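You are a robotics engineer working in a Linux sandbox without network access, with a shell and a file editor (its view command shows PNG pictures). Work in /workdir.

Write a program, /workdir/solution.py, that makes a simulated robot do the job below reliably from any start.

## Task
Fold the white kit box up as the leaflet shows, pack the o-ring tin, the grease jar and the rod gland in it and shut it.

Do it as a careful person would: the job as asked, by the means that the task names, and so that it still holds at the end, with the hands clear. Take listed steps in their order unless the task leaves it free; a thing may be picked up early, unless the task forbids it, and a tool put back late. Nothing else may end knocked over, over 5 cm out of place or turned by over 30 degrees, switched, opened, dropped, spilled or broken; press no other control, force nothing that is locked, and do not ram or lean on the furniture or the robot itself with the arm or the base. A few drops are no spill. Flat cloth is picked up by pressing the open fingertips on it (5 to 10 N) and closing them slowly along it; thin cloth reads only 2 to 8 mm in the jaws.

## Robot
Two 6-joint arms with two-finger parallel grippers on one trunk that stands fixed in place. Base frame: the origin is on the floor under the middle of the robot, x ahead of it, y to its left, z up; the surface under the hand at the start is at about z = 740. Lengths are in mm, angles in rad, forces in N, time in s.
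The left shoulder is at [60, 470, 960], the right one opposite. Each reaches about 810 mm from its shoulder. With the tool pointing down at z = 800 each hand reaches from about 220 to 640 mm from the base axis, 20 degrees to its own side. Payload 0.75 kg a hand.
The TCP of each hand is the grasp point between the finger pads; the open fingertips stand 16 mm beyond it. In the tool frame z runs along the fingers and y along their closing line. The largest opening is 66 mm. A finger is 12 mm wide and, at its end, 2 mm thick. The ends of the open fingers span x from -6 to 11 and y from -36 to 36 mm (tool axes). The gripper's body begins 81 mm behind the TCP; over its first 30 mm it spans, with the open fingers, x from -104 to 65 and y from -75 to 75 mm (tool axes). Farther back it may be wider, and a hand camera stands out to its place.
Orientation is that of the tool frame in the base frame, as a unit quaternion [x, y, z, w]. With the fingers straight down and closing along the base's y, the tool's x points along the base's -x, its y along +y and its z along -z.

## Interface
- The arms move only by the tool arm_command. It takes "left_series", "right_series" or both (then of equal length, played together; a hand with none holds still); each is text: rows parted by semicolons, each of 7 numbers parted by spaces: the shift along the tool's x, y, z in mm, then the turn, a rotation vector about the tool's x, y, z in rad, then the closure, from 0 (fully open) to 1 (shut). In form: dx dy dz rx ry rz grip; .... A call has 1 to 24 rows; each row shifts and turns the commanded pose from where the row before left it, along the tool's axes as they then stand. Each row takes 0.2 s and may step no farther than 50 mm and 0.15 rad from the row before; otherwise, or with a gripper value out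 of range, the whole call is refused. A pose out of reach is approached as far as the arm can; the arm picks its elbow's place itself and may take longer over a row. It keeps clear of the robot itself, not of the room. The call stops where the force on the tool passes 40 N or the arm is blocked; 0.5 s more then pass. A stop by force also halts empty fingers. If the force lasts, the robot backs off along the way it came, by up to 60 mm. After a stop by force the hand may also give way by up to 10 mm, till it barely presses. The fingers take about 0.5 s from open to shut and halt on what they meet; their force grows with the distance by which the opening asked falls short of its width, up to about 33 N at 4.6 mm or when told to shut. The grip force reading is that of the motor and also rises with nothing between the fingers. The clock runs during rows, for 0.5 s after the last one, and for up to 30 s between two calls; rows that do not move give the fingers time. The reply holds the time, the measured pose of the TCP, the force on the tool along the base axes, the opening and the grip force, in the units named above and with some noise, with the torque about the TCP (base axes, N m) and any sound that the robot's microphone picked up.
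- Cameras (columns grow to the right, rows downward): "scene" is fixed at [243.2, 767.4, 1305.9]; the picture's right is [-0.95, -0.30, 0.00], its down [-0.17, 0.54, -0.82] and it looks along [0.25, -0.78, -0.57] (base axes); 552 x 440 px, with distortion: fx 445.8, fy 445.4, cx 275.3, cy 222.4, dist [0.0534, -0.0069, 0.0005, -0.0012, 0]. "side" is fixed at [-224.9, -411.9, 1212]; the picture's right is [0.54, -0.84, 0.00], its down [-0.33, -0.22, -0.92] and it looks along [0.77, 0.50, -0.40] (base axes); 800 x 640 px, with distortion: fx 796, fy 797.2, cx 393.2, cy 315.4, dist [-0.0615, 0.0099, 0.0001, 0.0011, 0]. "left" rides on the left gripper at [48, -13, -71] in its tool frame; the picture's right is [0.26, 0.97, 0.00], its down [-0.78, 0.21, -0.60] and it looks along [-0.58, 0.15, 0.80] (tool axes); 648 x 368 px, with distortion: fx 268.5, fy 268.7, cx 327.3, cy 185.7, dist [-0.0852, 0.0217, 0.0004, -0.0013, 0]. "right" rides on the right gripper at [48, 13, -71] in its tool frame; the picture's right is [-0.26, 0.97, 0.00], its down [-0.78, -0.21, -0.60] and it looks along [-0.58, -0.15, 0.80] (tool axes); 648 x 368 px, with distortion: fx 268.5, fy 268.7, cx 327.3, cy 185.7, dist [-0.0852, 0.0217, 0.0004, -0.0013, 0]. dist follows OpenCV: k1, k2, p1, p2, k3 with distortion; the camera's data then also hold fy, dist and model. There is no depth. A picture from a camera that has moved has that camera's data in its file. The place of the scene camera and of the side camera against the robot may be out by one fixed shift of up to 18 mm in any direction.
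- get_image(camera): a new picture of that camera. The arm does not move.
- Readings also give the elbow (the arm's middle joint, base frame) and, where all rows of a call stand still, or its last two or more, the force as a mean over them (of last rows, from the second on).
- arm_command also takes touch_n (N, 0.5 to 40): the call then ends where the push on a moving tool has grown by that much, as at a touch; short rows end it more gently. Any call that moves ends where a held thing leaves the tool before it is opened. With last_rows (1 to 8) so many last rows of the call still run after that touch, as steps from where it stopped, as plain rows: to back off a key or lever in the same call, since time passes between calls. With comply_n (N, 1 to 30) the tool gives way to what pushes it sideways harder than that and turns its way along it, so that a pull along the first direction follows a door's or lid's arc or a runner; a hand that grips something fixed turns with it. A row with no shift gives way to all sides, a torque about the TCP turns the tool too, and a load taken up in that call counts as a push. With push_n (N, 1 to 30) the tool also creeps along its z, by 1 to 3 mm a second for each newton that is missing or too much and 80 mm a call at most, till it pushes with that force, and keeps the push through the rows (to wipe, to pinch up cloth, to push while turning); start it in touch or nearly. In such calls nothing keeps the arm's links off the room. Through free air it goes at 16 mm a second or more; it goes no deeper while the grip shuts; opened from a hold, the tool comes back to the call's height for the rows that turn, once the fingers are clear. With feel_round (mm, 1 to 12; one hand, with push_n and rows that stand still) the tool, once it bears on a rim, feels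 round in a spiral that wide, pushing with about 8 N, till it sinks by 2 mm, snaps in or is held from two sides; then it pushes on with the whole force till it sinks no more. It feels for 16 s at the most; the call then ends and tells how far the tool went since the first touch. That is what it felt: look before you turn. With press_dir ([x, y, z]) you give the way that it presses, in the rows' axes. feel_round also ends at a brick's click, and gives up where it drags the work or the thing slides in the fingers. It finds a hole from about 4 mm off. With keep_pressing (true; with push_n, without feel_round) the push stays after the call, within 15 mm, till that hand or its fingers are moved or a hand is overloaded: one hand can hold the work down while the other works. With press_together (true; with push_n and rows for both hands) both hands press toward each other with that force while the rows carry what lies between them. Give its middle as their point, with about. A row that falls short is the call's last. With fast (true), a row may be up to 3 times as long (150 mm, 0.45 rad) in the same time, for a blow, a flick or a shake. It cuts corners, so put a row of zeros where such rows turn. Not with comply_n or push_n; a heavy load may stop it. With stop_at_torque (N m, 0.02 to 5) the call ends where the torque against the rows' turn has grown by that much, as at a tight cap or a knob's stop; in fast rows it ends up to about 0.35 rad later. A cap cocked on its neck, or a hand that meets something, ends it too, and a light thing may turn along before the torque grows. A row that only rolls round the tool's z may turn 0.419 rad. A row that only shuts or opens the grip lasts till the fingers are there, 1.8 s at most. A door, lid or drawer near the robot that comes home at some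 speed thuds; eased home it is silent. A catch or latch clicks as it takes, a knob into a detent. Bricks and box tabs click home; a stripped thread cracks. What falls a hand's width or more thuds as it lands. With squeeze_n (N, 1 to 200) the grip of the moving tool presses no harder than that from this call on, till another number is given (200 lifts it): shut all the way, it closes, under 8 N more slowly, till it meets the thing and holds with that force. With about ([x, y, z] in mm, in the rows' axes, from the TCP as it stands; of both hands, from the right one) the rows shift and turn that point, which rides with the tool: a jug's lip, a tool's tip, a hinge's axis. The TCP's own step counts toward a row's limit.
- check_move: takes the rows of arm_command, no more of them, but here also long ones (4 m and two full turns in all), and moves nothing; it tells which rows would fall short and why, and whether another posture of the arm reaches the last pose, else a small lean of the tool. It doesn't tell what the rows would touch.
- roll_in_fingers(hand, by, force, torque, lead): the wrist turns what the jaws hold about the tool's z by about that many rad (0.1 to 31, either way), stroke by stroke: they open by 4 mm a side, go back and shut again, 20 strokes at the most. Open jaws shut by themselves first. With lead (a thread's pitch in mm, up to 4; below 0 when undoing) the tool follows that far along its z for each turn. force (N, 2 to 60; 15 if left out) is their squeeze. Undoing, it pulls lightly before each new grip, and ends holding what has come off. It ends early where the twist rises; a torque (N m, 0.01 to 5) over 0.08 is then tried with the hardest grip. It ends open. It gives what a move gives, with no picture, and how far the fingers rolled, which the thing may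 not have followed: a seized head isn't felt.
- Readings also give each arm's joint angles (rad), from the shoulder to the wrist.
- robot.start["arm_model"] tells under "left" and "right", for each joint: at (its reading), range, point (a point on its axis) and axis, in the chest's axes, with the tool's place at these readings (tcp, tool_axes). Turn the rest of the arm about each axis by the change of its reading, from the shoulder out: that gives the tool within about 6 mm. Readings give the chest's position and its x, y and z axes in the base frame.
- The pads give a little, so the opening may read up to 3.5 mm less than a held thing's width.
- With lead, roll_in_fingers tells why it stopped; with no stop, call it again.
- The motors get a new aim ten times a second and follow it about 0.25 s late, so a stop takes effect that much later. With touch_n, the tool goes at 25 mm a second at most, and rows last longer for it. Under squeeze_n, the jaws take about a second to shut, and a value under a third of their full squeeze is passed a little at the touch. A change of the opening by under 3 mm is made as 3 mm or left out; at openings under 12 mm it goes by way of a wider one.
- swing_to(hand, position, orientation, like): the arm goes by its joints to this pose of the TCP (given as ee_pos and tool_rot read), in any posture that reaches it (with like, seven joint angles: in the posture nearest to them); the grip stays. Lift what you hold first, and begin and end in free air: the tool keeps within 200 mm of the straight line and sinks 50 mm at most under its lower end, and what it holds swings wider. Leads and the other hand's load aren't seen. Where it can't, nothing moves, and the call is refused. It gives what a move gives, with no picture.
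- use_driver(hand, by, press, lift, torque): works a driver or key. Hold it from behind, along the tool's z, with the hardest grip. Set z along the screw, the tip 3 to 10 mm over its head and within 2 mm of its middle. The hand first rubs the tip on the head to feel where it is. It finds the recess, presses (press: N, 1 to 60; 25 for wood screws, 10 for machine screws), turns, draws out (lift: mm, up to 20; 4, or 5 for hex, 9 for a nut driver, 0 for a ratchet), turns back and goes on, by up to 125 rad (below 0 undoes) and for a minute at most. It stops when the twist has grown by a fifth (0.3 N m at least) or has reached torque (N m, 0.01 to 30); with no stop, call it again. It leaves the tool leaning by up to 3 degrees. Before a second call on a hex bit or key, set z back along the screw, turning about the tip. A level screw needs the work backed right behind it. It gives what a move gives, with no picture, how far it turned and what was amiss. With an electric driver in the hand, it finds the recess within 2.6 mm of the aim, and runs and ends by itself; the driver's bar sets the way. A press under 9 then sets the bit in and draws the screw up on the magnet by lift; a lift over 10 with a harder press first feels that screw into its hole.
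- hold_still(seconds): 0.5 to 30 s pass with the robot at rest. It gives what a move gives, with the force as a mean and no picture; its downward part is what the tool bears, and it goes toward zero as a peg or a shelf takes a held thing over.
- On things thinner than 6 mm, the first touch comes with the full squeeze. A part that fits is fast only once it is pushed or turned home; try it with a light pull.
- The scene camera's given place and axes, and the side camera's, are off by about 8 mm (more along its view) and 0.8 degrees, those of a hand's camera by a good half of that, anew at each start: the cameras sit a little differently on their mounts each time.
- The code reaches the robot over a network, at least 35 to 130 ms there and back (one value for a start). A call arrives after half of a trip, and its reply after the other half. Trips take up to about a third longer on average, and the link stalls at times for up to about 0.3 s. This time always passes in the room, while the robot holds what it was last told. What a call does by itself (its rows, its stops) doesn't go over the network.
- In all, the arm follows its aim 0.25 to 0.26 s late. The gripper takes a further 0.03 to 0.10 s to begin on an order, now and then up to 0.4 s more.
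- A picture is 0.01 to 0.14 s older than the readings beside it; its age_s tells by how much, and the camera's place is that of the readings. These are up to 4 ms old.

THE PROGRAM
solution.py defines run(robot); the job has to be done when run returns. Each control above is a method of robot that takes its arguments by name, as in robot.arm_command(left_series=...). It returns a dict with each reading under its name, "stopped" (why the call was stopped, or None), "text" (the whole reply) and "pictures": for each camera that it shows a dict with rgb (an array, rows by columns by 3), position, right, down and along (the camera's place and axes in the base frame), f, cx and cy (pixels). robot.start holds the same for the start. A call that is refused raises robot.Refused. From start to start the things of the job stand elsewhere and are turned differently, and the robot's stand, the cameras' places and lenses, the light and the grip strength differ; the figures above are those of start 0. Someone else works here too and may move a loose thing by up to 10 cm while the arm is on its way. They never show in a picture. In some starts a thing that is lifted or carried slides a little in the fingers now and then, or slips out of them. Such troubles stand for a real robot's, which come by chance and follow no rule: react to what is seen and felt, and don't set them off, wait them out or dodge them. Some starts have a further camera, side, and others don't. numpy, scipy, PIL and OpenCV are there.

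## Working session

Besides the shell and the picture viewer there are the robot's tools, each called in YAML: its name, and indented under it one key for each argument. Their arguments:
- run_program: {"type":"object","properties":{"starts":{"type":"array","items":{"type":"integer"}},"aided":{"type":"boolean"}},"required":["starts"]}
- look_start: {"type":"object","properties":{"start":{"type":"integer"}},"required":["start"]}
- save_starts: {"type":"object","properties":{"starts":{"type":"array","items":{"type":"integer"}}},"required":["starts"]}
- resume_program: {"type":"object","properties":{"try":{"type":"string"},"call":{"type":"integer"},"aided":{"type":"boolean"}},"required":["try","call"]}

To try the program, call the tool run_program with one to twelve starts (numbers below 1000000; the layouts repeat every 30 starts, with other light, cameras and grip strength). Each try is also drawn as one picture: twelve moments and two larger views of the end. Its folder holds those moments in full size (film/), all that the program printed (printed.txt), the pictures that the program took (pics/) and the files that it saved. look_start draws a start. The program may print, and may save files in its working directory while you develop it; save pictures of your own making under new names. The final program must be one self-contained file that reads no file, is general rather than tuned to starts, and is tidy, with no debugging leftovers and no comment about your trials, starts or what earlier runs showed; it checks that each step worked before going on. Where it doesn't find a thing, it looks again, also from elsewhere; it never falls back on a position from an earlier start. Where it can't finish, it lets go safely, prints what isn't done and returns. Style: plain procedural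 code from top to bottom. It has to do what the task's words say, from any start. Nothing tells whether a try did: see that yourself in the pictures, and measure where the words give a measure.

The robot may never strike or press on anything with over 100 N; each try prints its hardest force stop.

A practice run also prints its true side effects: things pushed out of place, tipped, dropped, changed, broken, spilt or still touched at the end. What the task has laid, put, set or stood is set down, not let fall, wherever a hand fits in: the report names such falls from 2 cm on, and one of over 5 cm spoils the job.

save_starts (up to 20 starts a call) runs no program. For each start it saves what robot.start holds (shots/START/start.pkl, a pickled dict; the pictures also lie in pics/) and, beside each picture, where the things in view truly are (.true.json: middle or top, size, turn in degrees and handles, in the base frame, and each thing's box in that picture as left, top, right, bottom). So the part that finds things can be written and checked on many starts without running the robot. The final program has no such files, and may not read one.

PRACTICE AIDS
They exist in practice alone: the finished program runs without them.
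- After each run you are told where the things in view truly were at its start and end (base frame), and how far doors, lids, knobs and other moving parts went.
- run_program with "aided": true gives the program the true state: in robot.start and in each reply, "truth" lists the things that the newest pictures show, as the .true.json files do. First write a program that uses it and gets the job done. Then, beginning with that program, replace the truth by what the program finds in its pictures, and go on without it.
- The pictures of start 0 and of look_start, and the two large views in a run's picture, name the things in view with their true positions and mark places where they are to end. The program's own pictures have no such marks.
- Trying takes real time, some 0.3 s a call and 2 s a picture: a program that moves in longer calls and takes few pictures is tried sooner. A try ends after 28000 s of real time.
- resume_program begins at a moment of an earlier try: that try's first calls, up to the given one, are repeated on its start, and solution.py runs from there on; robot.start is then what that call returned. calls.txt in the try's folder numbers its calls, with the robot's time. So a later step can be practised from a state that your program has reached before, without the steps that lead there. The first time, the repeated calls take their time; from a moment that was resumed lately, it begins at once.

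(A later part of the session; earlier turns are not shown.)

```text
truly, at the end (base frame, mm): white kit box middle [362.0, -12.0, 741.0], turned -16.0 degrees; o-ring tin middle [312.0, -8.0, 754.0], turned -161.0 degrees; white kit box inside top [363.0, -11.0, 743.0], turned -16.0 degrees; grease jar middle [369.0, 0.0, 755.0], turned -13.0 degrees; rod gland middle [411.0, -34.0, 754.0], turned -118.0 degrees; white kit box wall top middle [340.0, -93.0, 795.0], turned to 85.4 degrees (shut 90.0, open 0.0); white kit box front wall middle [339.0, -96.0, 768.0], turned to 89.5 degrees (shut 90.0, open 0.0); white kit box lid flap middle [342.0, -85.0, 772.0], turned to 87.3 degrees (shut 90.0, open 0.0); white kit box inner wall middle [341.0, -89.0, 769.0], turned to 93.8 degrees (shut 90.0, open 0.0); white kit box left front ear middle [275.0, -75.0, 768.0], turned to 89.6 degrees (shut 90.0, open 0.0); white kit box right front ear middle [404.0, -111.0, 768.0], turned to 89.6 degrees (shut 90.0, open 0.0); white kit box lid middle [364.0, -5.0, 795.0], turned to 92.4 degrees (shut 90.0, open 0.0); white kit box left lid wing middle [274.0, 16.0, 774.0], turned to 88.7 degrees (shut 90.0, open 0.0); white kit box left side middle [269.0, 14.0, 768.0], turned to 89.9 degrees (shut 90.0, open 0.0); white kit box right lid wing middle [452.0, -34.0, 774.0], turned to 88.1 degrees (shut 90.0, open 0.0); white kit box right side middle [455.0, -38.0, 768.0], turned to 89.9 degrees (shut 90.0, open 0.0)
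truly, parts that move: white kit box front wall turns from 90 (shut) to 0 (open) degrees: -0 at the start, -0.1 to 90.5 on the way, 89.5 at the end; white kit box wall top turns from 90 (shut) to 0 (open) degrees: -0 at the start, -0.1 to 97.5 on the way, 85.4 at the end; white kit box left side turns from 90 (shut) to 0 (open) degrees: 0 at the start, 0 to 159.3 on the way, 89.9 at the end; white kit box left front ear turns from 90 (shut) to 0 (open) degrees: -0 at the start, -72.5 to 156.7 on the way, 89.6 at the end; white kit box inner wall turns from 90 (shut) to 0 (open) degrees: -0 at the start, -0 to 108.8 on the way, 93.8 at the end; white kit box right side turns from 90 (shut) to 0 (open) degrees: -0 at the start, -0 to 158.4 on the way, 89.9 at the end; white kit box back wall turns from 90 (shut) to 0 (open) degrees: -0 at the start, -1.7 to 90.5 on the way, 87.6 at the end; white kit box right front ear turns from 90 (shut) to 0 (open) degrees: -0 at the start, -69.9 to 157.1 on the way, 89.6 at the end
The box is folded, packed and shut.

start 1036: the program ran to its end; ended at 1242 s after 610 calls; force stops 0; side effects: none; picture: runs/097_start1036/film.png
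truly, at the start (base frame, mm): white kit box middle [473.0, 92.0, 741.0], turned -23.0 degrees; o-ring tin middle [523.0, -301.0, 751.0], turned 75.0 degrees; white kit box inside top [474.0, 93.0, 743.0], turned -23.0 degrees; grease jar middle [446.0, -186.0, 752.0], turned 111.0 degrees; rod gland middle [531.0, -216.0, 751.0], turned 3.0 degrees; white kit box inner wall middle [407.0, -68.0, 741.0], turned to -0.0 degrees (shut 90.0, open 0.0); white kit box left front ear middle [316.0, 35.0, 741.0], turned to -0.0 degrees (shut 90.0, open 0.0); white kit box wall top middle [418.0, -41.0, 741.0], turned to -0.0 degrees (shut 90.0, open 0.0); white kit box left side middle [359.0, 139.0, 741.0], turned to 0.0 degrees (shut 90.0, open 0.0); white kit box front wall middle [430.0, -13.0, 741.0], turned to -0.0 degrees (shut 90.0, open 0.0); white kit box right front ear middle [543.0, -59.0, 741.0], turned to -0.0 degrees (shut 90.0, open 0.0); white kit box left back ear middle [402.0, 243.0, 741.0], turned to 0.0 degrees (shut 90.0, open 0.0); white kit box back wall middle [516.0, 196.0, 741.0], turned to -0.0 degrees (shut 90.0, open 0.0); white kit box right side middle [587.0, 44.0, 741.0], turned to 0.0 degrees (shut 90.0, open 0.0)
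truly, at the end (base frame, mm): white kit box middle [361.0, -13.0, 741.0], turned -16.0 degrees; o-ring tin middle [314.0, -10.0, 754.0], turned 40.0 degrees; white kit box inside top [361.0, -11.0, 743.0], turned -16.0 degrees; grease jar middle [368.0, -1.0, 755.0], turned 55.0 degrees; rod gland middle [412.0, -36.0, 754.0], turned -40.0 degrees; white kit box wall top middle [339.0, -93.0, 795.0], turned to 85.0 degrees (shut 90.0, open 0.0); white kit box front wall middle [338.0, -96.0, 768.0], turned to 89.5 degrees (shut 90.0, open 0.0); white kit box lid flap middle [341.0, -85.0, 772.0], turned to 87.4 degrees (shut 90.0, open 0.0); white kit box inner wall middle [340.0, -89.0, 769.0], turned to 94.2 degrees (shut 90.0, open 0.0); white kit box left front ear middle [274.0, -75.0, 768.0], turned to 89.6 degrees (shut 90.0, open 0.0); white kit box right front ear middle [403.0, -111.0, 768.0], turned to 89.6 degrees (shut 90.0, open 0.0); white kit box lid middle [363.0, -6.0, 794.0], turned to 92.4 degrees (shut 90.0, open 0.0); white kit box left lid wing middle [273.0, 16.0, 774.0], turned to 89.4 degrees (shut 90.0, open 0.0); white kit box left side middle [268.0, 13.0, 768.0], turned to 90.1 degrees (shut 90.0, open 0.0); white kit box right lid wing middle [451.0, -34.0, 774.0], turned to 88.1 degrees (shut 90.0, open 0.0); white kit box right side middle [454.0, -38.0, 768.0], turned to 90.0 degrees (shut 90.0, open 0.0)
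truly, parts that move: white kit box inner wall turns from 90 (shut) to 0 (open) degrees: -0 at the start, -0 to 109.1 on the way, 94.2 at the end; white kit box left front ear turns from 90 (shut) to 0 (open) degrees: -0 at the start, -70 to 156.4 on the way, 89.6 at the end; white kit box wall top turns from 90 (shut) to 0 (open) degrees: -0 at the start, -0.2 to 97.9 on the way, 85 at the end; white kit box left side turns from 90 (shut) to 0 (open) degrees: 0 at the start, 0 to 158.5 on the way, 90.1 at the end; white kit box front wall turns from 90 (shut) to 0 (open) degrees: -0 at the start, -0.1 to 90.5 on the way, 89.5 at the end; white kit box right front ear turns from 90 (shut) to 0 (open) degrees: -0 at the start, -68.9 to 156.2 on the way, 89.6 at the end; white kit box left back ear turns from 90 (shut) to 0 (open) degrees: 0 at the start, -69.9 to 157.1 on the way, 89.6 at the end; white kit box back wall turns from 90 (shut) to 0 (open) degrees: -0 at the start, -3 to 90.5 on the way, 87.6 at the end
packing the grease jar: the jaws missed the grease jar; trying again
The box is folded, packed and shut.

start 1037: the program ran to its end; ended at 1101 s after 547 calls; force stops 0; side effects: none; picture: runs/097_start1037/film.png
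truly, at the start (base frame, mm): white kit box middle [440.0, 103.0, 741.0], turned -9.0 degrees; o-ring tin middle [383.0, -241.0, 751.0], turned -102.0 degrees; white kit box inside top [440.0, 105.0, 743.0], turned -9.0 degrees; grease jar middle [565.0, -192.0, 752.0], turned 102.0 degrees; rod gland middle [383.0, -149.0, 751.0], turned -79.0 degrees; white kit box left side middle [318.0, 123.0, 741.0], turned to 0.0 degrees (shut 90.0, open 0.0); white kit box left front ear middle [300.0, 12.0, 741.0], turned to -0.0 degrees (shut 90.0, open 0.0); white kit box front wall middle [421.0, -9.0, 741.0], turned to -0.0 degrees (shut 90.0, open 0.0); white kit box left back ear middle [336.0, 234.0, 741.0], turned to 0.0 degrees (shut 90.0, open 0.0); white kit box wall top middle [417.0, -38.0, 741.0], turned to -0.0 degrees (shut 90.0, open 0.0); white kit box inner wall middle [412.0, -67.0, 741.0], turned to -0.0 degrees (shut 90.0, open 0.0); white kit box back wall middle [458.0, 215.0, 741.0], turned to -0.0 degrees (shut 90.0, open 0.0); white kit box right side middle [561.0, 83.0, 741.0], turned to 0.0 degrees (shut 90.0, open 0.0); white kit box right front ear middle [543.0, -28.0, 741.0], turned to -0.0 degrees (shut 90.0, open 0.0); white kit box left lid wing middle [364.0, 343.0, 741.0], turned to 0.0 degrees (shut 90.0, open 0.0); white kit box right back ear middle [579.0, 194.0, 741.0], turned to 0.0 degrees (shut 90.0, open 0.0)
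truly, at the end (base frame, mm): white kit box middle [360.0, -15.0, 741.0], turned -15.0 degrees; o-ring tin middle [309.0, -12.0, 754.0], turned -152.0 degrees; white kit box inside top [360.0, -13.0, 743.0], turned -15.0 degrees; grease jar middle [366.0, -6.0, 755.0], turned 59.0 degrees; rod gland middle [407.0, -39.0, 754.0], turned -138.0 degrees; white kit box wall top middle [338.0, -96.0, 795.0], turned to 85.8 degrees (shut 90.0, open 0.0); white kit box front wall middle [337.0, -99.0, 768.0], turned to 89.5 degrees (shut 90.0, open 0.0); white kit box lid flap middle [340.0, -88.0, 772.0], turned to 87.3 degrees (shut 90.0, open 0.0); white kit box inner wall middle [339.0, -92.0, 769.0], turned to 93.4 degrees (shut 90.0, open 0.0); white kit box left front ear middle [273.0, -78.0, 768.0], turned to 89.6 degrees (shut 90.0, open 0.0); white kit box right front ear middle [403.0, -113.0, 768.0], turned to 89.6 degrees (shut 90.0, open 0.0); white kit box lid middle [361.0, -8.0, 795.0], turned to 92.4 degrees (shut 90.0, open 0.0); white kit box left lid wing middle [271.0, 13.0, 774.0], turned to 88.8 degrees (shut 90.0, open 0.0); white kit box left side middle [266.0, 10.0, 768.0], turned to 90.0 degrees (shut 90.0, open 0.0); white kit box right lid wing middle [450.0, -36.0, 774.0], turned to 88.1 degrees (shut 90.0, open 0.0); white kit box right side middle [453.0, -40.0, 768.0], turned to 90.2 degrees (shut 90.0, open 0.0)
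truly, parts that move: white kit box left side turns from 90 (shut) to 0 (open) degrees: 0 at the start, 0 to 154.2 on the way, 90 at the end; white kit box left front ear turns from 90 (shut) to 0 (open) degrees: -0 at the start, -55 to 156.9 on the way, 89.6 at the end; white kit box front wall turns from 90 (shut) to 0 (open) degrees: -0 at the start, -0.1 to 90.5 on the way, 89.5 at the end; white kit box left back ear turns from 90 (shut) to 0 (open) degrees: 0 at the start, -55 to 156.2 on the way, 89.5 at the end; white kit box wall top turns from 90 (shut) to 0 (open) degrees: -0 at the start, -0.2 to 97.8 on the way, 85.8 at the end; white kit box inner wall turns from 90 (shut) to 0 (open) degrees: -0 at the start, -0 to 108.7 on the way, 93.4 at the end; white kit box back wall turns from 90 (shut) to 0 (open) degrees: -0 at the start, -2.9 to 90.5 on the way, 87.6 at the end; white kit box right side turns from 90 (shut) to 0 (open) degrees: 0 at the start, 0 to 158 on the way, 90.2 at the end
The box is folded, packed and shut.

start 1038: the program ran to its end; ended at 1270 s after 644 calls; force stops 0; side effects: none; picture: runs/097_start1038/film.png
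truly, at the start (base frame, mm): white kit box middle [296.0, 168.0, 741.0], turned 42.0 degrees; o-ring tin middle [534.0, 3.0, 751.0], turned 75.0 degrees; white kit box inside top [294.0, 169.0, 743.0], turned 42.0 degrees; grease jar middle [551.0, -161.0, 752.0], turned -159.0 degrees; rod gland middle [391.0, -51.0, 751.0], turned 113.0 degrees; white kit box right side middle [386.0, 251.0, 741.0], turned to 0.0 degrees (shut 90.0, open 0.0); white kit box inner wall middle [412.0, 41.0, 741.0], turned to -0.0 degrees (shut 90.0, open 0.0); white kit box right front ear middle [462.0, 168.0, 741.0], turned to -0.0 degrees (shut 90.0, open 0.0); white kit box left front ear middle [281.0, 2.0, 741.0], turned to -0.0 degrees (shut 90.0, open 0.0); white kit box wall top middle [392.0, 62.0, 741.0], turned to -0.0 degrees (shut 90.0, open 0.0); white kit box right back ear middle [310.0, 334.0, 741.0], turned to 0.0 degrees (shut 90.0, open 0.0); white kit box front wall middle [372.0, 84.0, 741.0], turned to -0.0 degrees (shut 90.0, open 0.0); leaflet middle [592.0, 477.0, 873.0], turned -42.0 degrees; white kit box back wall middle [219.0, 252.0, 741.0], turned to -0.0 degrees (shut 90.0, open 0.0); white kit box right lid wing middle [227.0, 410.0, 741.0], turned to 0.0 degrees (shut 90.0, open 0.0); white kit box left side middle [205.0, 85.0, 741.0], turned to 0.0 degrees (shut 90.0, open 0.0)
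truly, at the end (base frame, mm): white kit box middle [356.0, -13.0, 741.0], turned -15.0 degrees; o-ring tin middle [307.0, -9.0, 754.0], turned 95.0 degrees; white kit box inside top [357.0, -11.0, 743.0], turned -15.0 degrees; grease jar middle [365.0, -1.0, 755.0], turned 155.0 degrees; rod gland middle [406.0, -34.0, 754.0], turned 7.0 degrees; white kit box wall top middle [335.0, -94.0, 795.0], turned to 84.5 degrees (shut 90.0, open 0.0); white kit box front wall middle [334.0, -97.0, 768.0], turned to 89.5 degrees (shut 90.0, open 0.0); white kit box lid flap middle [337.0, -86.0, 773.0], turned to 87.4 degrees (shut 90.0, open 0.0); white kit box inner wall middle [336.0, -90.0, 769.0], turned to 94.7 degrees (shut 90.0, open 0.0); white kit box left front ear middle [270.0, -77.0, 768.0], turned to 89.6 degrees (shut 90.0, open 0.0); white kit box right front ear middle [400.0, -111.0, 768.0], turned to 89.6 degrees (shut 90.0, open 0.0); white kit box lid middle [358.0, -6.0, 795.0], turned to 92.3 degrees (shut 90.0, open 0.0); white kit box left lid wing middle [268.0, 14.0, 774.0], turned to 89.1 degrees (shut 90.0, open 0.0); white kit box left side middle [263.0, 11.0, 768.0], turned to 90.0 degrees (shut 90.0, open 0.0); white kit box right lid wing middle [447.0, -33.0, 774.0], turned to 88.3 degrees (shut 90.0, open 0.0); white kit box right side middle [450.0, -37.0, 768.0], turned to 90.0 degrees (shut 90.0, open 0.0)
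truly, parts that move: white kit box right side turns from 90 (shut) to 0 (open) degrees: 0 at the start, 0 to 152.3 on the way, 90 at the end; white kit box inner wall turns from 90 (shut) to 0 (open) degrees: -0 at the start, -0 to 109.7 on the way, 94.7 at the end; white kit box right front ear turns from 90 (shut) to 0 (open) degrees: -0 at the start, -47.9 to 156.3 on the way, 89.6 at the end; white kit box left front ear turns from 90 (shut) to 0 (open) degrees: -0 at the start, -72.3 to 155.9 on the way, 89.6 at the end; white kit box wall top turns from 90 (shut) to 0 (open) degrees: -0 at the start, -0.1 to 98.1 on the way, 84.5 at the end; white kit box right back ear turns from 90 (shut) to 0 (open) degrees: 0 at the start, -47.9 to 156.9 on the way, 89.5 at the end; white kit box front wall turns from 90 (shut) to 0 (open) degrees: -0 at the start, -0.1 to 90.5 on the way, 89.5 at the end; white kit box back wall turns from 90 (shut) to 0 (open) degrees: -0 at the start, -3.6 to 90.5 on the way, 87.6 at the end
The box is folded, packed and shut.

start 1039: the program ran to its end; ended at 1169 s after 594 calls; force stops 0; side effects: none; picture: runs/097_start1039/film.png
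truly, at the start (base frame, mm): white kit box middle [392.0, 64.0, 741.0], turned 39.0 degrees; o-ring tin middle [542.0, -227.0, 751.0], turned 12.0 degrees; white kit box inside top [391.0, 65.0, 743.0], turned 39.0 degrees; grease jar middle [391.0, -253.0, 752.0], turned 122.0 degrees; rod gland middle [615.0, -332.0, 751.0], turned -99.0 degrees; white kit box back wall middle [320.0, 152.0, 741.0], turned to -0.0 degrees (shut 90.0, open 0.0); white kit box left side middle [297.0, -14.0, 741.0], turned to 0.0 degrees (shut 90.0, open 0.0); white kit box left back ear middle [226.0, 73.0, 741.0], turned to 0.0 degrees (shut 90.0, open 0.0); white kit box front wall middle [464.0, -23.0, 741.0], turned to -0.0 degrees (shut 90.0, open 0.0); white kit box right side middle [487.0, 142.0, 741.0], turned to 0.0 degrees (shut 90.0, open 0.0); white kit box left front ear middle [369.0, -101.0, 741.0], turned to -0.0 degrees (shut 90.0, open 0.0); white kit box right back ear middle [416.0, 229.0, 741.0], turned to 0.0 degrees (shut 90.0, open 0.0); white kit box wall top middle [483.0, -46.0, 741.0], turned to -0.0 degrees (shut 90.0, open 0.0); white kit box lid middle [252.0, 235.0, 741.0], turned to -0.0 degrees (shut 90.0, open 0.0); white kit box inner wall middle [502.0, -69.0, 741.0], turned to -0.0 degrees (shut 90.0, open 0.0); white kit box right front ear middle [559.0, 55.0, 741.0], turned to -0.0 degrees (shut 90.0, open 0.0)
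truly, at the end (base frame, mm): white kit box middle [367.0, -13.0, 741.0], turned -15.0 degrees; o-ring tin middle [317.0, -11.0, 754.0], turned -38.0 degrees; white kit box inside top [368.0, -11.0, 743.0], turned -15.0 degrees; grease jar middle [373.0, -2.0, 755.0], turned 73.0 degrees; rod gland middle [414.0, -37.0, 754.0], turned -128.0 degrees; white kit box wall top middle [345.0, -93.0, 795.0], turned to 86.0 degrees (shut 90.0, open 0.0); white kit box front wall middle [344.0, -96.0, 768.0], turned to 89.5 degrees (shut 90.0, open 0.0); white kit box lid flap middle [347.0, -85.0, 773.0], turned to 87.4 degrees (shut 90.0, open 0.0); white kit box inner wall middle [346.0, -89.0, 769.0], turned to 93.2 degrees (shut 90.0, open 0.0); white kit box left front ear middle [280.0, -75.0, 768.0], turned to 89.6 degrees (shut 90.0, open 0.0); white kit box right front ear middle [410.0, -111.0, 768.0], turned to 89.6 degrees (shut 90.0, open 0.0); white kit box lid middle [369.0, -6.0, 795.0], turned to 92.3 degrees (shut 90.0, open 0.0); white kit box left lid wing middle [279.0, 16.0, 774.0], turned to 88.4 degrees (shut 90.0, open 0.0); white kit box left side middle [274.0, 13.0, 768.0], turned to 89.8 degrees (shut 90.0, open 0.0); white kit box right lid wing middle [458.0, -34.0, 774.0], turned to 88.0 degrees (shut 90.0, open 0.0); white kit box right side middle [460.0, -38.0, 768.0], turned to 89.8 degrees (shut 90.0, open 0.0)
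truly, parts that move: white kit box back wall turns from 90 (shut) to 0 (open) degrees: -0 at the start, -3 to 90.5 on the way, 87.6 at the end; white kit box left side turns from 90 (shut) to 0 (open) degrees: 0 at the start, 0 to 159.2 on the way, 89.8 at the end; white kit box left back ear turns from 90 (shut) to 0 (open) degrees: 0 at the start, -72.3 to 155.9 on the way, 89.5 at the end; white kit box front wall turns from 90 (shut) to 0 (open) degrees: -0 at the start, -0.1 to 90.5 on the way, 89.5 at the end; white kit box right side turns from 90 (shut) to 0 (open) degrees: 0 at the start, 0 to 158.6 on the way, 89.8 at the end; white kit box left front ear turns from 90 (shut) to 0 (open) degrees: -0 at the start, -72.4 to 156.5 on the way, 89.6 at the end; white kit box right back ear turns from 90 (shut) to 0 (open) degrees: 0 at the start, -66.1 to 156.5 on the way, 89.5 at the end; white kit box wall top turns from 90 (shut) to 0 (open) degrees: -0 at the start, -0.1 to 98.1 on the way, 86 at the end
making room for the blank: the jaws missed the o-ring tin; trying again
The box is folded, packed and shut.
```

```bash
cd /workdir && cmp solution.py w/final_a.py && echo "solution.py unchanged" && ls runs | tail -3
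```

```text
solution.py unchanged
097_start1037
097_start1038
097_start1039
```

run_program:
  starts: [1040,1041,1042,1043,1044,1045,1046,1047,1048,1049]
  aided: false

```text
start 1040: the program ran to its end; ended at 1190 s after 597 calls; force stops 0; side effects: none; picture: runs/098_start1040/film.png
truly, at the start (base frame, mm): white kit box middle [432.0, 236.0, 741.0], turned 22.0 degrees; o-ring tin middle [363.0, -160.0, 751.0], turned 161.0 degrees; white kit box inside top [431.0, 237.0, 743.0], turned 22.0 degrees; grease jar middle [430.0, -70.0, 752.0], turned -66.0 degrees; rod gland middle [556.0, -138.0, 751.0], turned -15.0 degrees; white kit box left side middle [318.0, 190.0, 741.0], turned to 0.0 degrees (shut 90.0, open 0.0); white kit box left back ear middle [276.0, 295.0, 741.0], turned to 0.0 degrees (shut 90.0, open 0.0); white kit box back wall middle [390.0, 341.0, 741.0], turned to -0.0 degrees (shut 90.0, open 0.0); white kit box left front ear middle [360.0, 86.0, 741.0], turned to -0.0 degrees (shut 90.0, open 0.0); white kit box front wall middle [474.0, 131.0, 741.0], turned to -0.0 degrees (shut 90.0, open 0.0); white kit box wall top middle [485.0, 103.0, 741.0], turned to -0.0 degrees (shut 90.0, open 0.0); white kit box inner wall middle [496.0, 76.0, 741.0], turned to -0.0 degrees (shut 90.0, open 0.0); white kit box right side middle [546.0, 281.0, 741.0], turned to 0.0 degrees (shut 90.0, open 0.0); white kit box left lid wing middle [244.0, 403.0, 741.0], turned to 0.0 degrees (shut 90.0, open 0.0); white kit box right back ear middle [504.0, 386.0, 741.0], turned to 0.0 degrees (shut 90.0, open 0.0); white kit box lid middle [350.0, 441.0, 741.0], turned to 0.0 degrees (shut 90.0, open 0.0)
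truly, at the end (base frame, mm): white kit box middle [365.0, -11.0, 741.0], turned -15.0 degrees; o-ring tin middle [313.0, -8.0, 754.0], turned 100.0 degrees; white kit box inside top [366.0, -9.0, 743.0], turned -15.0 degrees; grease jar middle [371.0, 1.0, 755.0], turned -128.0 degrees; rod gland middle [413.0, -32.0, 754.0], turned -61.0 degrees; white kit box wall top middle [344.0, -91.0, 795.0], turned to 85.9 degrees (shut 90.0, open 0.0); white kit box front wall middle [343.0, -95.0, 768.0], turned to 89.5 degrees (shut 90.0, open 0.0); white kit box inner wall middle [345.0, -88.0, 769.0], turned to 93.3 degrees (shut 90.0, open 0.0); white kit box left front ear middle [279.0, -74.0, 768.0], turned to 89.6 degrees (shut 90.0, open 0.0); white kit box lid flap middle [346.0, -83.0, 770.0], turned to 86.6 degrees (shut 90.0, open 0.0); white kit box right front ear middle [409.0, -108.0, 768.0], turned to 89.6 degrees (shut 90.0, open 0.0); white kit box lid middle [367.0, -4.0, 793.0], turned to 93.2 degrees (shut 90.0, open 0.0); white kit box left lid wing middle [277.0, 17.0, 773.0], turned to 88.7 degrees (shut 90.0, open 0.0); white kit box left side middle [272.0, 14.0, 768.0], turned to 90.2 degrees (shut 90.0, open 0.0); white kit box right lid wing middle [456.0, -30.0, 773.0], turned to 88.1 degrees (shut 90.0, open 0.0); white kit box right side middle [459.0, -35.0, 768.0], turned to 89.9 degrees (shut 90.0, open 0.0)
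truly, parts that move: white kit box left side turns from 90 (shut) to 0 (open) degrees: 0 at the start, 0 to 158.5 on the way, 90.2 at the end; white kit box left back ear turns from 90 (shut) to 0 (open) degrees: 0 at the start, -69.6 to 156.9 on the way, 89.5 at the end; white kit box back wall turns from 90 (shut) to 0 (open) degrees: -0 at the start, -1.4 to 90.5 on the way, 87.6 at the end; white kit box left front ear turns from 90 (shut) to 0 (open) degrees: -0 at the start, -69.6 to 156.4 on the way, 89.6 at the end; white kit box front wall turns from 90 (shut) to 0 (open) degrees: -0 at the start, -0.1 to 90.5 on the way, 89.5 at the end; white kit box wall top turns from 90 (shut) to 0 (open) degrees: -0 at the start, -0.1 to 98.2 on the way, 85.9 at the end; white kit box inner wall turns from 90 (shut) to 0 (open) degrees: -0 at the start, -0 to 109.5 on the way, 93.3 at the end; white kit box right side turns from 90 (shut) to 0 (open) degrees: 0 at the start, 0 to 158.5 on the way, 89.9 at the end
The box is folded, packed and shut.

start 1041: the program ran to its end; ended at 1148 s after 584 calls; force stops 0; side effects: none; picture: runs/098_start1041/film.png
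truly, at the start (base frame, mm): white kit box middle [454.0, 95.0, 741.0], turned -18.0 degrees; o-ring tin middle [531.0, -234.0, 751.0], turned -166.0 degrees; white kit box inside top [455.0, 96.0, 743.0], turned -18.0 degrees; grease jar middle [319.0, -153.0, 752.0], turned -102.0 degrees; rod gland middle [395.0, -343.0, 751.0], turned 75.0 degrees; white kit box left front ear middle [302.0, 26.0, 741.0], turned to -0.0 degrees (shut 90.0, open 0.0); white kit box left side middle [338.0, 133.0, 741.0], turned to 0.0 degrees (shut 90.0, open 0.0); white kit box front wall middle [419.0, -13.0, 741.0], turned to -0.0 degrees (shut 90.0, open 0.0); white kit box wall top middle [409.0, -41.0, 741.0], turned to -0.0 degrees (shut 90.0, open 0.0); white kit box inner wall middle [400.0, -69.0, 741.0], turned to -0.0 degrees (shut 90.0, open 0.0); white kit box left back ear middle [373.0, 240.0, 741.0], turned to 0.0 degrees (shut 90.0, open 0.0); white kit box back wall middle [490.0, 202.0, 741.0], turned to -0.0 degrees (shut 90.0, open 0.0); white kit box right front ear middle [536.0, -51.0, 741.0], turned to -0.0 degrees (shut 90.0, open 0.0); white kit box right side middle [571.0, 56.0, 741.0], turned to 0.0 degrees (shut 90.0, open 0.0); white kit box right back ear middle [607.0, 163.0, 741.0], turned to 0.0 degrees (shut 90.0, open 0.0); white kit box left lid wing middle [418.0, 343.0, 741.0], turned to 0.0 degrees (shut 90.0, open 0.0)
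truly, at the end (base frame, mm): white kit box middle [366.0, -12.0, 741.0], turned -15.0 degrees; o-ring tin middle [316.0, -10.0, 754.0], turned 152.0 degrees; white kit box inside top [367.0, -11.0, 743.0], turned -15.0 degrees; grease jar middle [373.0, 0.0, 755.0], turned -168.0 degrees; rod gland middle [416.0, -37.0, 754.0], turned 21.0 degrees; white kit box wall top middle [344.0, -93.0, 795.0], turned to 84.8 degrees (shut 90.0, open 0.0); white kit box front wall middle [343.0, -96.0, 768.0], turned to 89.5 degrees (shut 90.0, open 0.0); white kit box inner wall middle [345.0, -89.0, 769.0], turned to 94.4 degrees (shut 90.0, open 0.0); white kit box lid flap middle [346.0, -85.0, 771.0], turned to 87.0 degrees (shut 90.0, open 0.0); white kit box left front ear middle [279.0, -75.0, 768.0], turned to 89.6 degrees (shut 90.0, open 0.0); white kit box right front ear middle [409.0, -111.0, 768.0], turned to 89.6 degrees (shut 90.0, open 0.0); white kit box lid middle [368.0, -6.0, 794.0], turned to 92.7 degrees (shut 90.0, open 0.0); white kit box left lid wing middle [279.0, 16.0, 773.0], turned to 89.7 degrees (shut 90.0, open 0.0); white kit box left side middle [273.0, 13.0, 768.0], turned to 89.6 degrees (shut 90.0, open 0.0); white kit box right lid wing middle [457.0, -33.0, 773.0], turned to 88.1 degrees (shut 90.0, open 0.0); white kit box right side middle [459.0, -38.0, 768.0], turned to 90.0 degrees (shut 90.0, open 0.0)
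truly, parts that move: white kit box left front ear turns from 90 (shut) to 0 (open) degrees: -0 at the start, -39.8 to 156.3 on the way, 89.6 at the end; white kit box left side turns from 90 (shut) to 0 (open) degrees: 0 at the start, 0 to 149.9 on the way, 89.6 at the end; white kit box front wall turns from 90 (shut) to 0 (open) degrees: -0 at the start, -0.1 to 90.5 on the way, 89.5 at the end; white kit box wall top turns from 90 (shut) to 0 (open) degrees: -0 at the start, -0.1 to 98.2 on the way, 84.8 at the end; white kit box inner wall turns from 90 (shut) to 0 (open) degrees: -0 at the start, -0 to 109.6 on the way, 94.4 at the end; white kit box left back ear turns from 90 (shut) to 0 (open) degrees: 0 at the start, -39.7 to 157.2 on the way, 89.5 at the end; white kit box back wall turns from 90 (shut) to 0 (open) degrees: -0 at the start, -2.3 to 90.5 on the way, 87.6 at the end; white kit box right front ear turns from 90 (shut) to 0 (open) degrees: -0 at the start, -71.2 to 156.2 on the way, 89.6 at the end
packing the rod gland: stopped in row 10 (right hand): the held thing left the tool; the commanded pose is now the measured one; trying again
The box is folded, packed and shut.

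start 1042: the program ran to its end; ended at 1333 s after 664 calls; force stops 0; side effects: none; picture: runs/098_start1042/film.png
truly, at the start (base frame, mm): white kit box middle [351.0, 107.0, 741.0], turned -10.0 degrees; o-ring tin middle [263.0, -196.0, 751.0], turned -162.0 degrees; white kit box inside top [351.0, 109.0, 743.0], turned -10.0 degrees; grease jar middle [451.0, -121.0, 752.0], turned 54.0 degrees; rod gland middle [594.0, -119.0, 751.0], turned 106.0 degrees; white kit box inner wall middle [319.0, -63.0, 741.0], turned to -0.0 degrees (shut 90.0, open 0.0); white kit box wall top middle [325.0, -34.0, 741.0], turned to -0.0 degrees (shut 90.0, open 0.0); white kit box front wall middle [330.0, -4.0, 741.0], turned to -0.0 degrees (shut 90.0, open 0.0); white kit box right front ear middle [451.0, -26.0, 741.0], turned to -0.0 degrees (shut 90.0, open 0.0); white kit box left front ear middle [209.0, 19.0, 741.0], turned to -0.0 degrees (shut 90.0, open 0.0); white kit box left side middle [230.0, 129.0, 741.0], turned to 0.0 degrees (shut 90.0, open 0.0); white kit box left back ear middle [250.0, 240.0, 741.0], turned to 0.0 degrees (shut 90.0, open 0.0); white kit box back wall middle [371.0, 218.0, 741.0], turned to -0.0 degrees (shut 90.0, open 0.0); white kit box right side middle [472.0, 85.0, 741.0], turned to 0.0 degrees (shut 90.0, open 0.0); white kit box right back ear middle [492.0, 195.0, 741.0], turned to 0.0 degrees (shut 90.0, open 0.0); white kit box left lid wing middle [281.0, 349.0, 741.0], turned to 0.0 degrees (shut 90.0, open 0.0)
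truly, at the end (base frame, mm): white kit box middle [360.0, -17.0, 741.0], turned -15.0 degrees; o-ring tin middle [309.0, -12.0, 754.0], turned 112.0 degrees; white kit box inside top [361.0, -15.0, 743.0], turned -15.0 degrees; grease jar middle [367.0, -5.0, 755.0], turned -8.0 degrees; rod gland middle [407.0, -41.0, 754.0], turned 58.0 degrees; white kit box wall top middle [338.0, -97.0, 795.0], turned to 84.6 degrees (shut 90.0, open 0.0); white kit box front wall middle [337.0, -101.0, 768.0], turned to 89.5 degrees (shut 90.0, open 0.0); white kit box lid flap middle [341.0, -89.0, 773.0], turned to 87.5 degrees (shut 90.0, open 0.0); white kit box inner wall middle [339.0, -94.0, 769.0], turned to 94.6 degrees (shut 90.0, open 0.0); white kit box left front ear middle [274.0, -80.0, 768.0], turned to 89.6 degrees (shut 90.0, open 0.0); white kit box right front ear middle [403.0, -115.0, 768.0], turned to 89.6 degrees (shut 90.0, open 0.0); white kit box lid middle [362.0, -10.0, 795.0], turned to 92.2 degrees (shut 90.0, open 0.0); white kit box left lid wing middle [272.0, 11.0, 774.0], turned to 89.1 degrees (shut 90.0, open 0.0); white kit box left side middle [267.0, 8.0, 768.0], turned to 90.3 degrees (shut 90.0, open 0.0); white kit box right lid wing middle [451.0, -37.0, 774.0], turned to 88.1 degrees (shut 90.0, open 0.0); white kit box right side middle [453.0, -42.0, 768.0], turned to 90.3 degrees (shut 90.0, open 0.0)
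truly, parts that move: white kit box inner wall turns from 90 (shut) to 0 (open) degrees: -0 at the start, -0 to 109.1 on the way, 94.6 at the end; white kit box wall top turns from 90 (shut) to 0 (open) degrees: -0 at the start, -0.2 to 98.2 on the way, 84.6 at the end; white kit box front wall turns from 90 (shut) to 0 (open) degrees: -0 at the start, -0.1 to 90.5 on the way, 89.5 at the end; white kit box right front ear turns from 90 (shut) to 0 (open) degrees: -0 at the start, -70.2 to 156.1 on the way, 89.6 at the end; white kit box left front ear turns from 90 (shut) to 0 (open) degrees: -0 at the start, -70.3 to 156.6 on the way, 89.6 at the end; white kit box left side turns from 90 (shut) to 0 (open) degrees: 0 at the start, 0 to 158.6 on the way, 90.3 at the end; white kit box left back ear turns from 90 (shut) to 0 (open) degrees: 0 at the start, -70.2 to 157 on the way, 89.5 at the end; white kit box back wall turns from 90 (shut) to 0 (open) degrees: -0 at the start, -2.4 to 90.5 on the way, 87.6 at the end
making room for the blank: the jaws missed the grease jar; trying again
The box is folded, packed and shut.

start 1043: the program ran to its end; ended at 1160 s after 587 calls; force stops 0; side effects: none; picture: runs/098_start1043/film.png
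truly, at the start (base frame, mm): white kit box middle [355.0, 124.0, 741.0], turned 0.0 degrees; o-ring tin middle [513.0, -308.0, 751.0], turned -43.0 degrees; white kit box inside top [355.0, 126.0, 743.0], turned 0.0 degrees; grease jar middle [343.0, -188.0, 752.0], turned -159.0 degrees; rod gland middle [427.0, -140.0, 751.0], turned -83.0 degrees; white kit box right side middle [478.0, 123.0, 741.0], turned to 0.0 degrees (shut 90.0, open 0.0); white kit box front wall middle [354.0, 11.0, 741.0], turned to -0.0 degrees (shut 90.0, open 0.0); white kit box right front ear middle [477.0, 11.0, 741.0], turned to -0.0 degrees (shut 90.0, open 0.0); white kit box back wall middle [356.0, 237.0, 741.0], turned to -0.0 degrees (shut 90.0, open 0.0); white kit box right back ear middle [479.0, 236.0, 741.0], turned to 0.0 degrees (shut 90.0, open 0.0); white kit box wall top middle [354.0, -19.0, 741.0], turned to -0.0 degrees (shut 90.0, open 0.0); white kit box inner wall middle [354.0, -48.0, 741.0], turned to -0.0 degrees (shut 90.0, open 0.0); white kit box left side middle [232.0, 125.0, 741.0], turned to -0.0 degrees (shut 90.0, open 0.0); white kit box left front ear middle [231.0, 12.0, 741.0], turned to -0.0 degrees (shut 90.0, open 0.0); white kit box left back ear middle [233.0, 237.0, 741.0], turned to 0.0 degrees (shut 90.0, open 0.0); white kit box lid middle [356.0, 345.0, 741.0], turned to 0.0 degrees (shut 90.0, open 0.0)
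truly, at the end (base frame, mm): white kit box middle [366.0, -19.0, 741.0], turned -16.0 degrees; o-ring tin middle [317.0, -13.0, 754.0], turned -78.0 degrees; white kit box inside top [366.0, -17.0, 743.0], turned -16.0 degrees; grease jar middle [373.0, -6.0, 755.0], turned 137.0 degrees; rod gland middle [412.0, -42.0, 754.0], turned -135.0 degrees; white kit box wall top middle [343.0, -99.0, 795.0], turned to 85.0 degrees (shut 90.0, open 0.0); white kit box front wall middle [342.0, -102.0, 768.0], turned to 89.5 degrees (shut 90.0, open 0.0); white kit box lid flap middle [345.0, -91.0, 773.0], turned to 87.6 degrees (shut 90.0, open 0.0); white kit box inner wall middle [344.0, -95.0, 769.0], turned to 94.2 degrees (shut 90.0, open 0.0); white kit box left front ear middle [279.0, -81.0, 768.0], turned to 89.6 degrees (shut 90.0, open 0.0); white kit box right front ear middle [408.0, -117.0, 768.0], turned to 89.6 degrees (shut 90.0, open 0.0); white kit box lid middle [368.0, -12.0, 795.0], turned to 92.1 degrees (shut 90.0, open 0.0); white kit box left lid wing middle [278.0, 10.0, 774.0], turned to 88.9 degrees (shut 90.0, open 0.0); white kit box left side middle [273.0, 8.0, 768.0], turned to 90.2 degrees (shut 90.0, open 0.0); white kit box right lid wing middle [456.0, -40.0, 774.0], turned to 88.2 degrees (shut 90.0, open 0.0); white kit box right side middle [459.0, -45.0, 768.0], turned to 90.2 degrees (shut 90.0, open 0.0)
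truly, parts that move: white kit box right side turns from 90 (shut) to 0 (open) degrees: 0 at the start, 0 to 158.5 on the way, 90.2 at the end; white kit box front wall turns from 90 (shut) to 0 (open) degrees: -0 at the start, -0.1 to 90.5 on the way, 89.5 at the end; white kit box right front ear turns from 90 (shut) to 0 (open) degrees: -0 at the start, -69.8 to 156.1 on the way, 89.6 at the end; white kit box back wall turns from 90 (shut) to 0 (open) degrees: -0 at the start, -2.9 to 90.5 on the way, 87.6 at the end; white kit box right back ear turns from 90 (shut) to 0 (open) degrees: 0 at the start, -67.3 to 155.5 on the way, 89.5 at the end; white kit box wall top turns from 90 (shut) to 0 (open) degrees: -0 at the start, -0.2 to 98.1 on the way, 85 at the end; white kit box inner wall turns from 90 (shut) to 0 (open) degrees: -0 at the start, -0 to 109.9 on the way, 94.2 at the end; white kit box left side turns from 90 (shut) to 0 (open) degrees: -0 at the start, -0 to 158.5 on the way, 90.2 at the end
making room for the blank: the jaws missed the grease jar; trying again
The box is folded, packed and shut.

start 1044: the program ran to its end; ended at 1188 s after 609 calls; force stops 0; side effects: none; picture: runs/098_start1044/film.png
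truly, at the start (base frame, mm): white kit box middle [445.0, 60.0, 741.0], turned -14.0 degrees; o-ring tin middle [352.0, -178.0, 751.0], turned 108.0 degrees; white kit box inside top [445.0, 61.0, 743.0], turned -14.0 degrees; grease jar middle [617.0, -69.0, 752.0], turned -118.0 degrees; rod gland middle [543.0, -188.0, 751.0], turned 108.0 degrees; white kit box inner wall middle [403.0, -108.0, 741.0], turned to -0.0 degrees (shut 90.0, open 0.0); white kit box wall top middle [410.0, -79.0, 741.0], turned to -0.0 degrees (shut 90.0, open 0.0); white kit box front wall middle [418.0, -50.0, 741.0], turned to -0.0 degrees (shut 90.0, open 0.0); white kit box left side middle [326.0, 90.0, 741.0], turned to 0.0 degrees (shut 90.0, open 0.0); white kit box right front ear middle [537.0, -79.0, 741.0], turned to -0.0 degrees (shut 90.0, open 0.0); white kit box left back ear middle [353.0, 199.0, 741.0], turned to 0.0 degrees (shut 90.0, open 0.0); white kit box left front ear middle [298.0, -20.0, 741.0], turned to -0.0 degrees (shut 90.0, open 0.0); white kit box back wall middle [473.0, 170.0, 741.0], turned to -0.0 degrees (shut 90.0, open 0.0); white kit box left lid wing middle [390.0, 305.0, 741.0], turned to 0.0 degrees (shut 90.0, open 0.0); white kit box right side middle [565.0, 30.0, 741.0], turned to 0.0 degrees (shut 90.0, open 0.0); white kit box lid middle [499.0, 274.0, 741.0], turned to 0.0 degrees (shut 90.0, open 0.0)
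truly, at the end (base frame, mm): white kit box middle [364.0, -14.0, 741.0], turned -15.0 degrees; o-ring tin middle [314.0, -11.0, 754.0], turned 53.0 degrees; white kit box inside top [365.0, -12.0, 743.0], turned -15.0 degrees; grease jar middle [371.0, -4.0, 755.0], turned -129.0 degrees; rod gland middle [414.0, -37.0, 754.0], turned 63.0 degrees; white kit box wall top middle [342.0, -95.0, 795.0], turned to 84.3 degrees (shut 90.0, open 0.0); white kit box front wall middle [341.0, -98.0, 768.0], turned to 89.5 degrees (shut 90.0, open 0.0); white kit box lid flap middle [344.0, -87.0, 773.0], turned to 87.4 degrees (shut 90.0, open 0.0); white kit box inner wall middle [343.0, -91.0, 769.0], turned to 94.9 degrees (shut 90.0, open 0.0); white kit box left front ear middle [277.0, -77.0, 768.0], turned to 89.6 degrees (shut 90.0, open 0.0); white kit box right front ear middle [407.0, -112.0, 768.0], turned to 89.6 degrees (shut 90.0, open 0.0); white kit box lid middle [366.0, -7.0, 795.0], turned to 92.3 degrees (shut 90.0, open 0.0); white kit box left lid wing middle [276.0, 14.0, 774.0], turned to 89.5 degrees (shut 90.0, open 0.0); white kit box left side middle [271.0, 11.0, 768.0], turned to 90.2 degrees (shut 90.0, open 0.0); white kit box right lid wing middle [454.0, -35.0, 774.0], turned to 88.1 degrees (shut 90.0, open 0.0); white kit box right side middle [457.0, -40.0, 768.0], turned to 89.9 degrees (shut 90.0, open 0.0)
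truly, parts that move: white kit box inner wall turns from 90 (shut) to 0 (open) degrees: -0 at the start, -0 to 109.6 on the way, 94.9 at the end; white kit box wall top turns from 90 (shut) to 0 (open) degrees: -0 at the start, -0.3 to 97.8 on the way, 84.3 at the end; white kit box front wall turns from 90 (shut) to 0 (open) degrees: -0 at the start, -0.1 to 90.5 on the way, 89.5 at the end; white kit box left side turns from 90 (shut) to 0 (open) degrees: 0 at the start, 0 to 158.6 on the way, 90.2 at the end; white kit box right front ear turns from 90 (shut) to 0 (open) degrees: -0 at the start, -70.9 to 156 on the way, 89.6 at the end; white kit box left back ear turns from 90 (shut) to 0 (open) degrees: 0 at the start, -69.9 to 157.4 on the way, 89.5 at the end; white kit box left front ear turns from 90 (shut) to 0 (open) degrees: -0 at the start, -69.9 to 156.7 on the way, 89.6 at the end; white kit box back wall turns from 90 (shut) to 0 (open) degrees: -0 at the start, -3.5 to 90.5 on the way, 87.6 at the end
packing the o-ring tin: the jaws missed the o-ring tin; trying again
The box is folded, packed and shut.

start 1045: the program ran to its end; ended at 1176 s after 588 calls; force stops 0; side effects: none; picture: runs/098_start1045/film.png
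truly, at the start (base frame, mm): white kit box middle [457.0, 94.0, 741.0], turned -10.0 degrees; o-ring tin middle [354.0, -175.0, 751.0], turned 141.0 degrees; white kit box inside top [457.0, 95.0, 743.0], turned -10.0 degrees; grease jar middle [446.0, -170.0, 752.0], turned 18.0 degrees; rod gland middle [527.0, -206.0, 751.0], turned 103.0 degrees; white kit box left front ear middle [316.0, 4.0, 741.0], turned to -0.0 degrees (shut 90.0, open 0.0); white kit box left side middle [335.0, 115.0, 741.0], turned to 0.0 degrees (shut 90.0, open 0.0); white kit box inner wall middle [427.0, -76.0, 741.0], turned to -0.0 degrees (shut 90.0, open 0.0); white kit box front wall middle [437.0, -18.0, 741.0], turned to -0.0 degrees (shut 90.0, open 0.0); white kit box wall top middle [432.0, -47.0, 741.0], turned to -0.0 degrees (shut 90.0, open 0.0); white kit box left back ear middle [355.0, 226.0, 741.0], turned to 0.0 degrees (shut 90.0, open 0.0); white kit box back wall middle [476.0, 205.0, 741.0], turned to -0.0 degrees (shut 90.0, open 0.0); white kit box right front ear middle [559.0, -38.0, 741.0], turned to -0.0 degrees (shut 90.0, open 0.0); white kit box right side middle [578.0, 73.0, 741.0], turned to 0.0 degrees (shut 90.0, open 0.0); white kit box left lid wing middle [384.0, 334.0, 741.0], turned to 0.0 degrees (shut 90.0, open 0.0)
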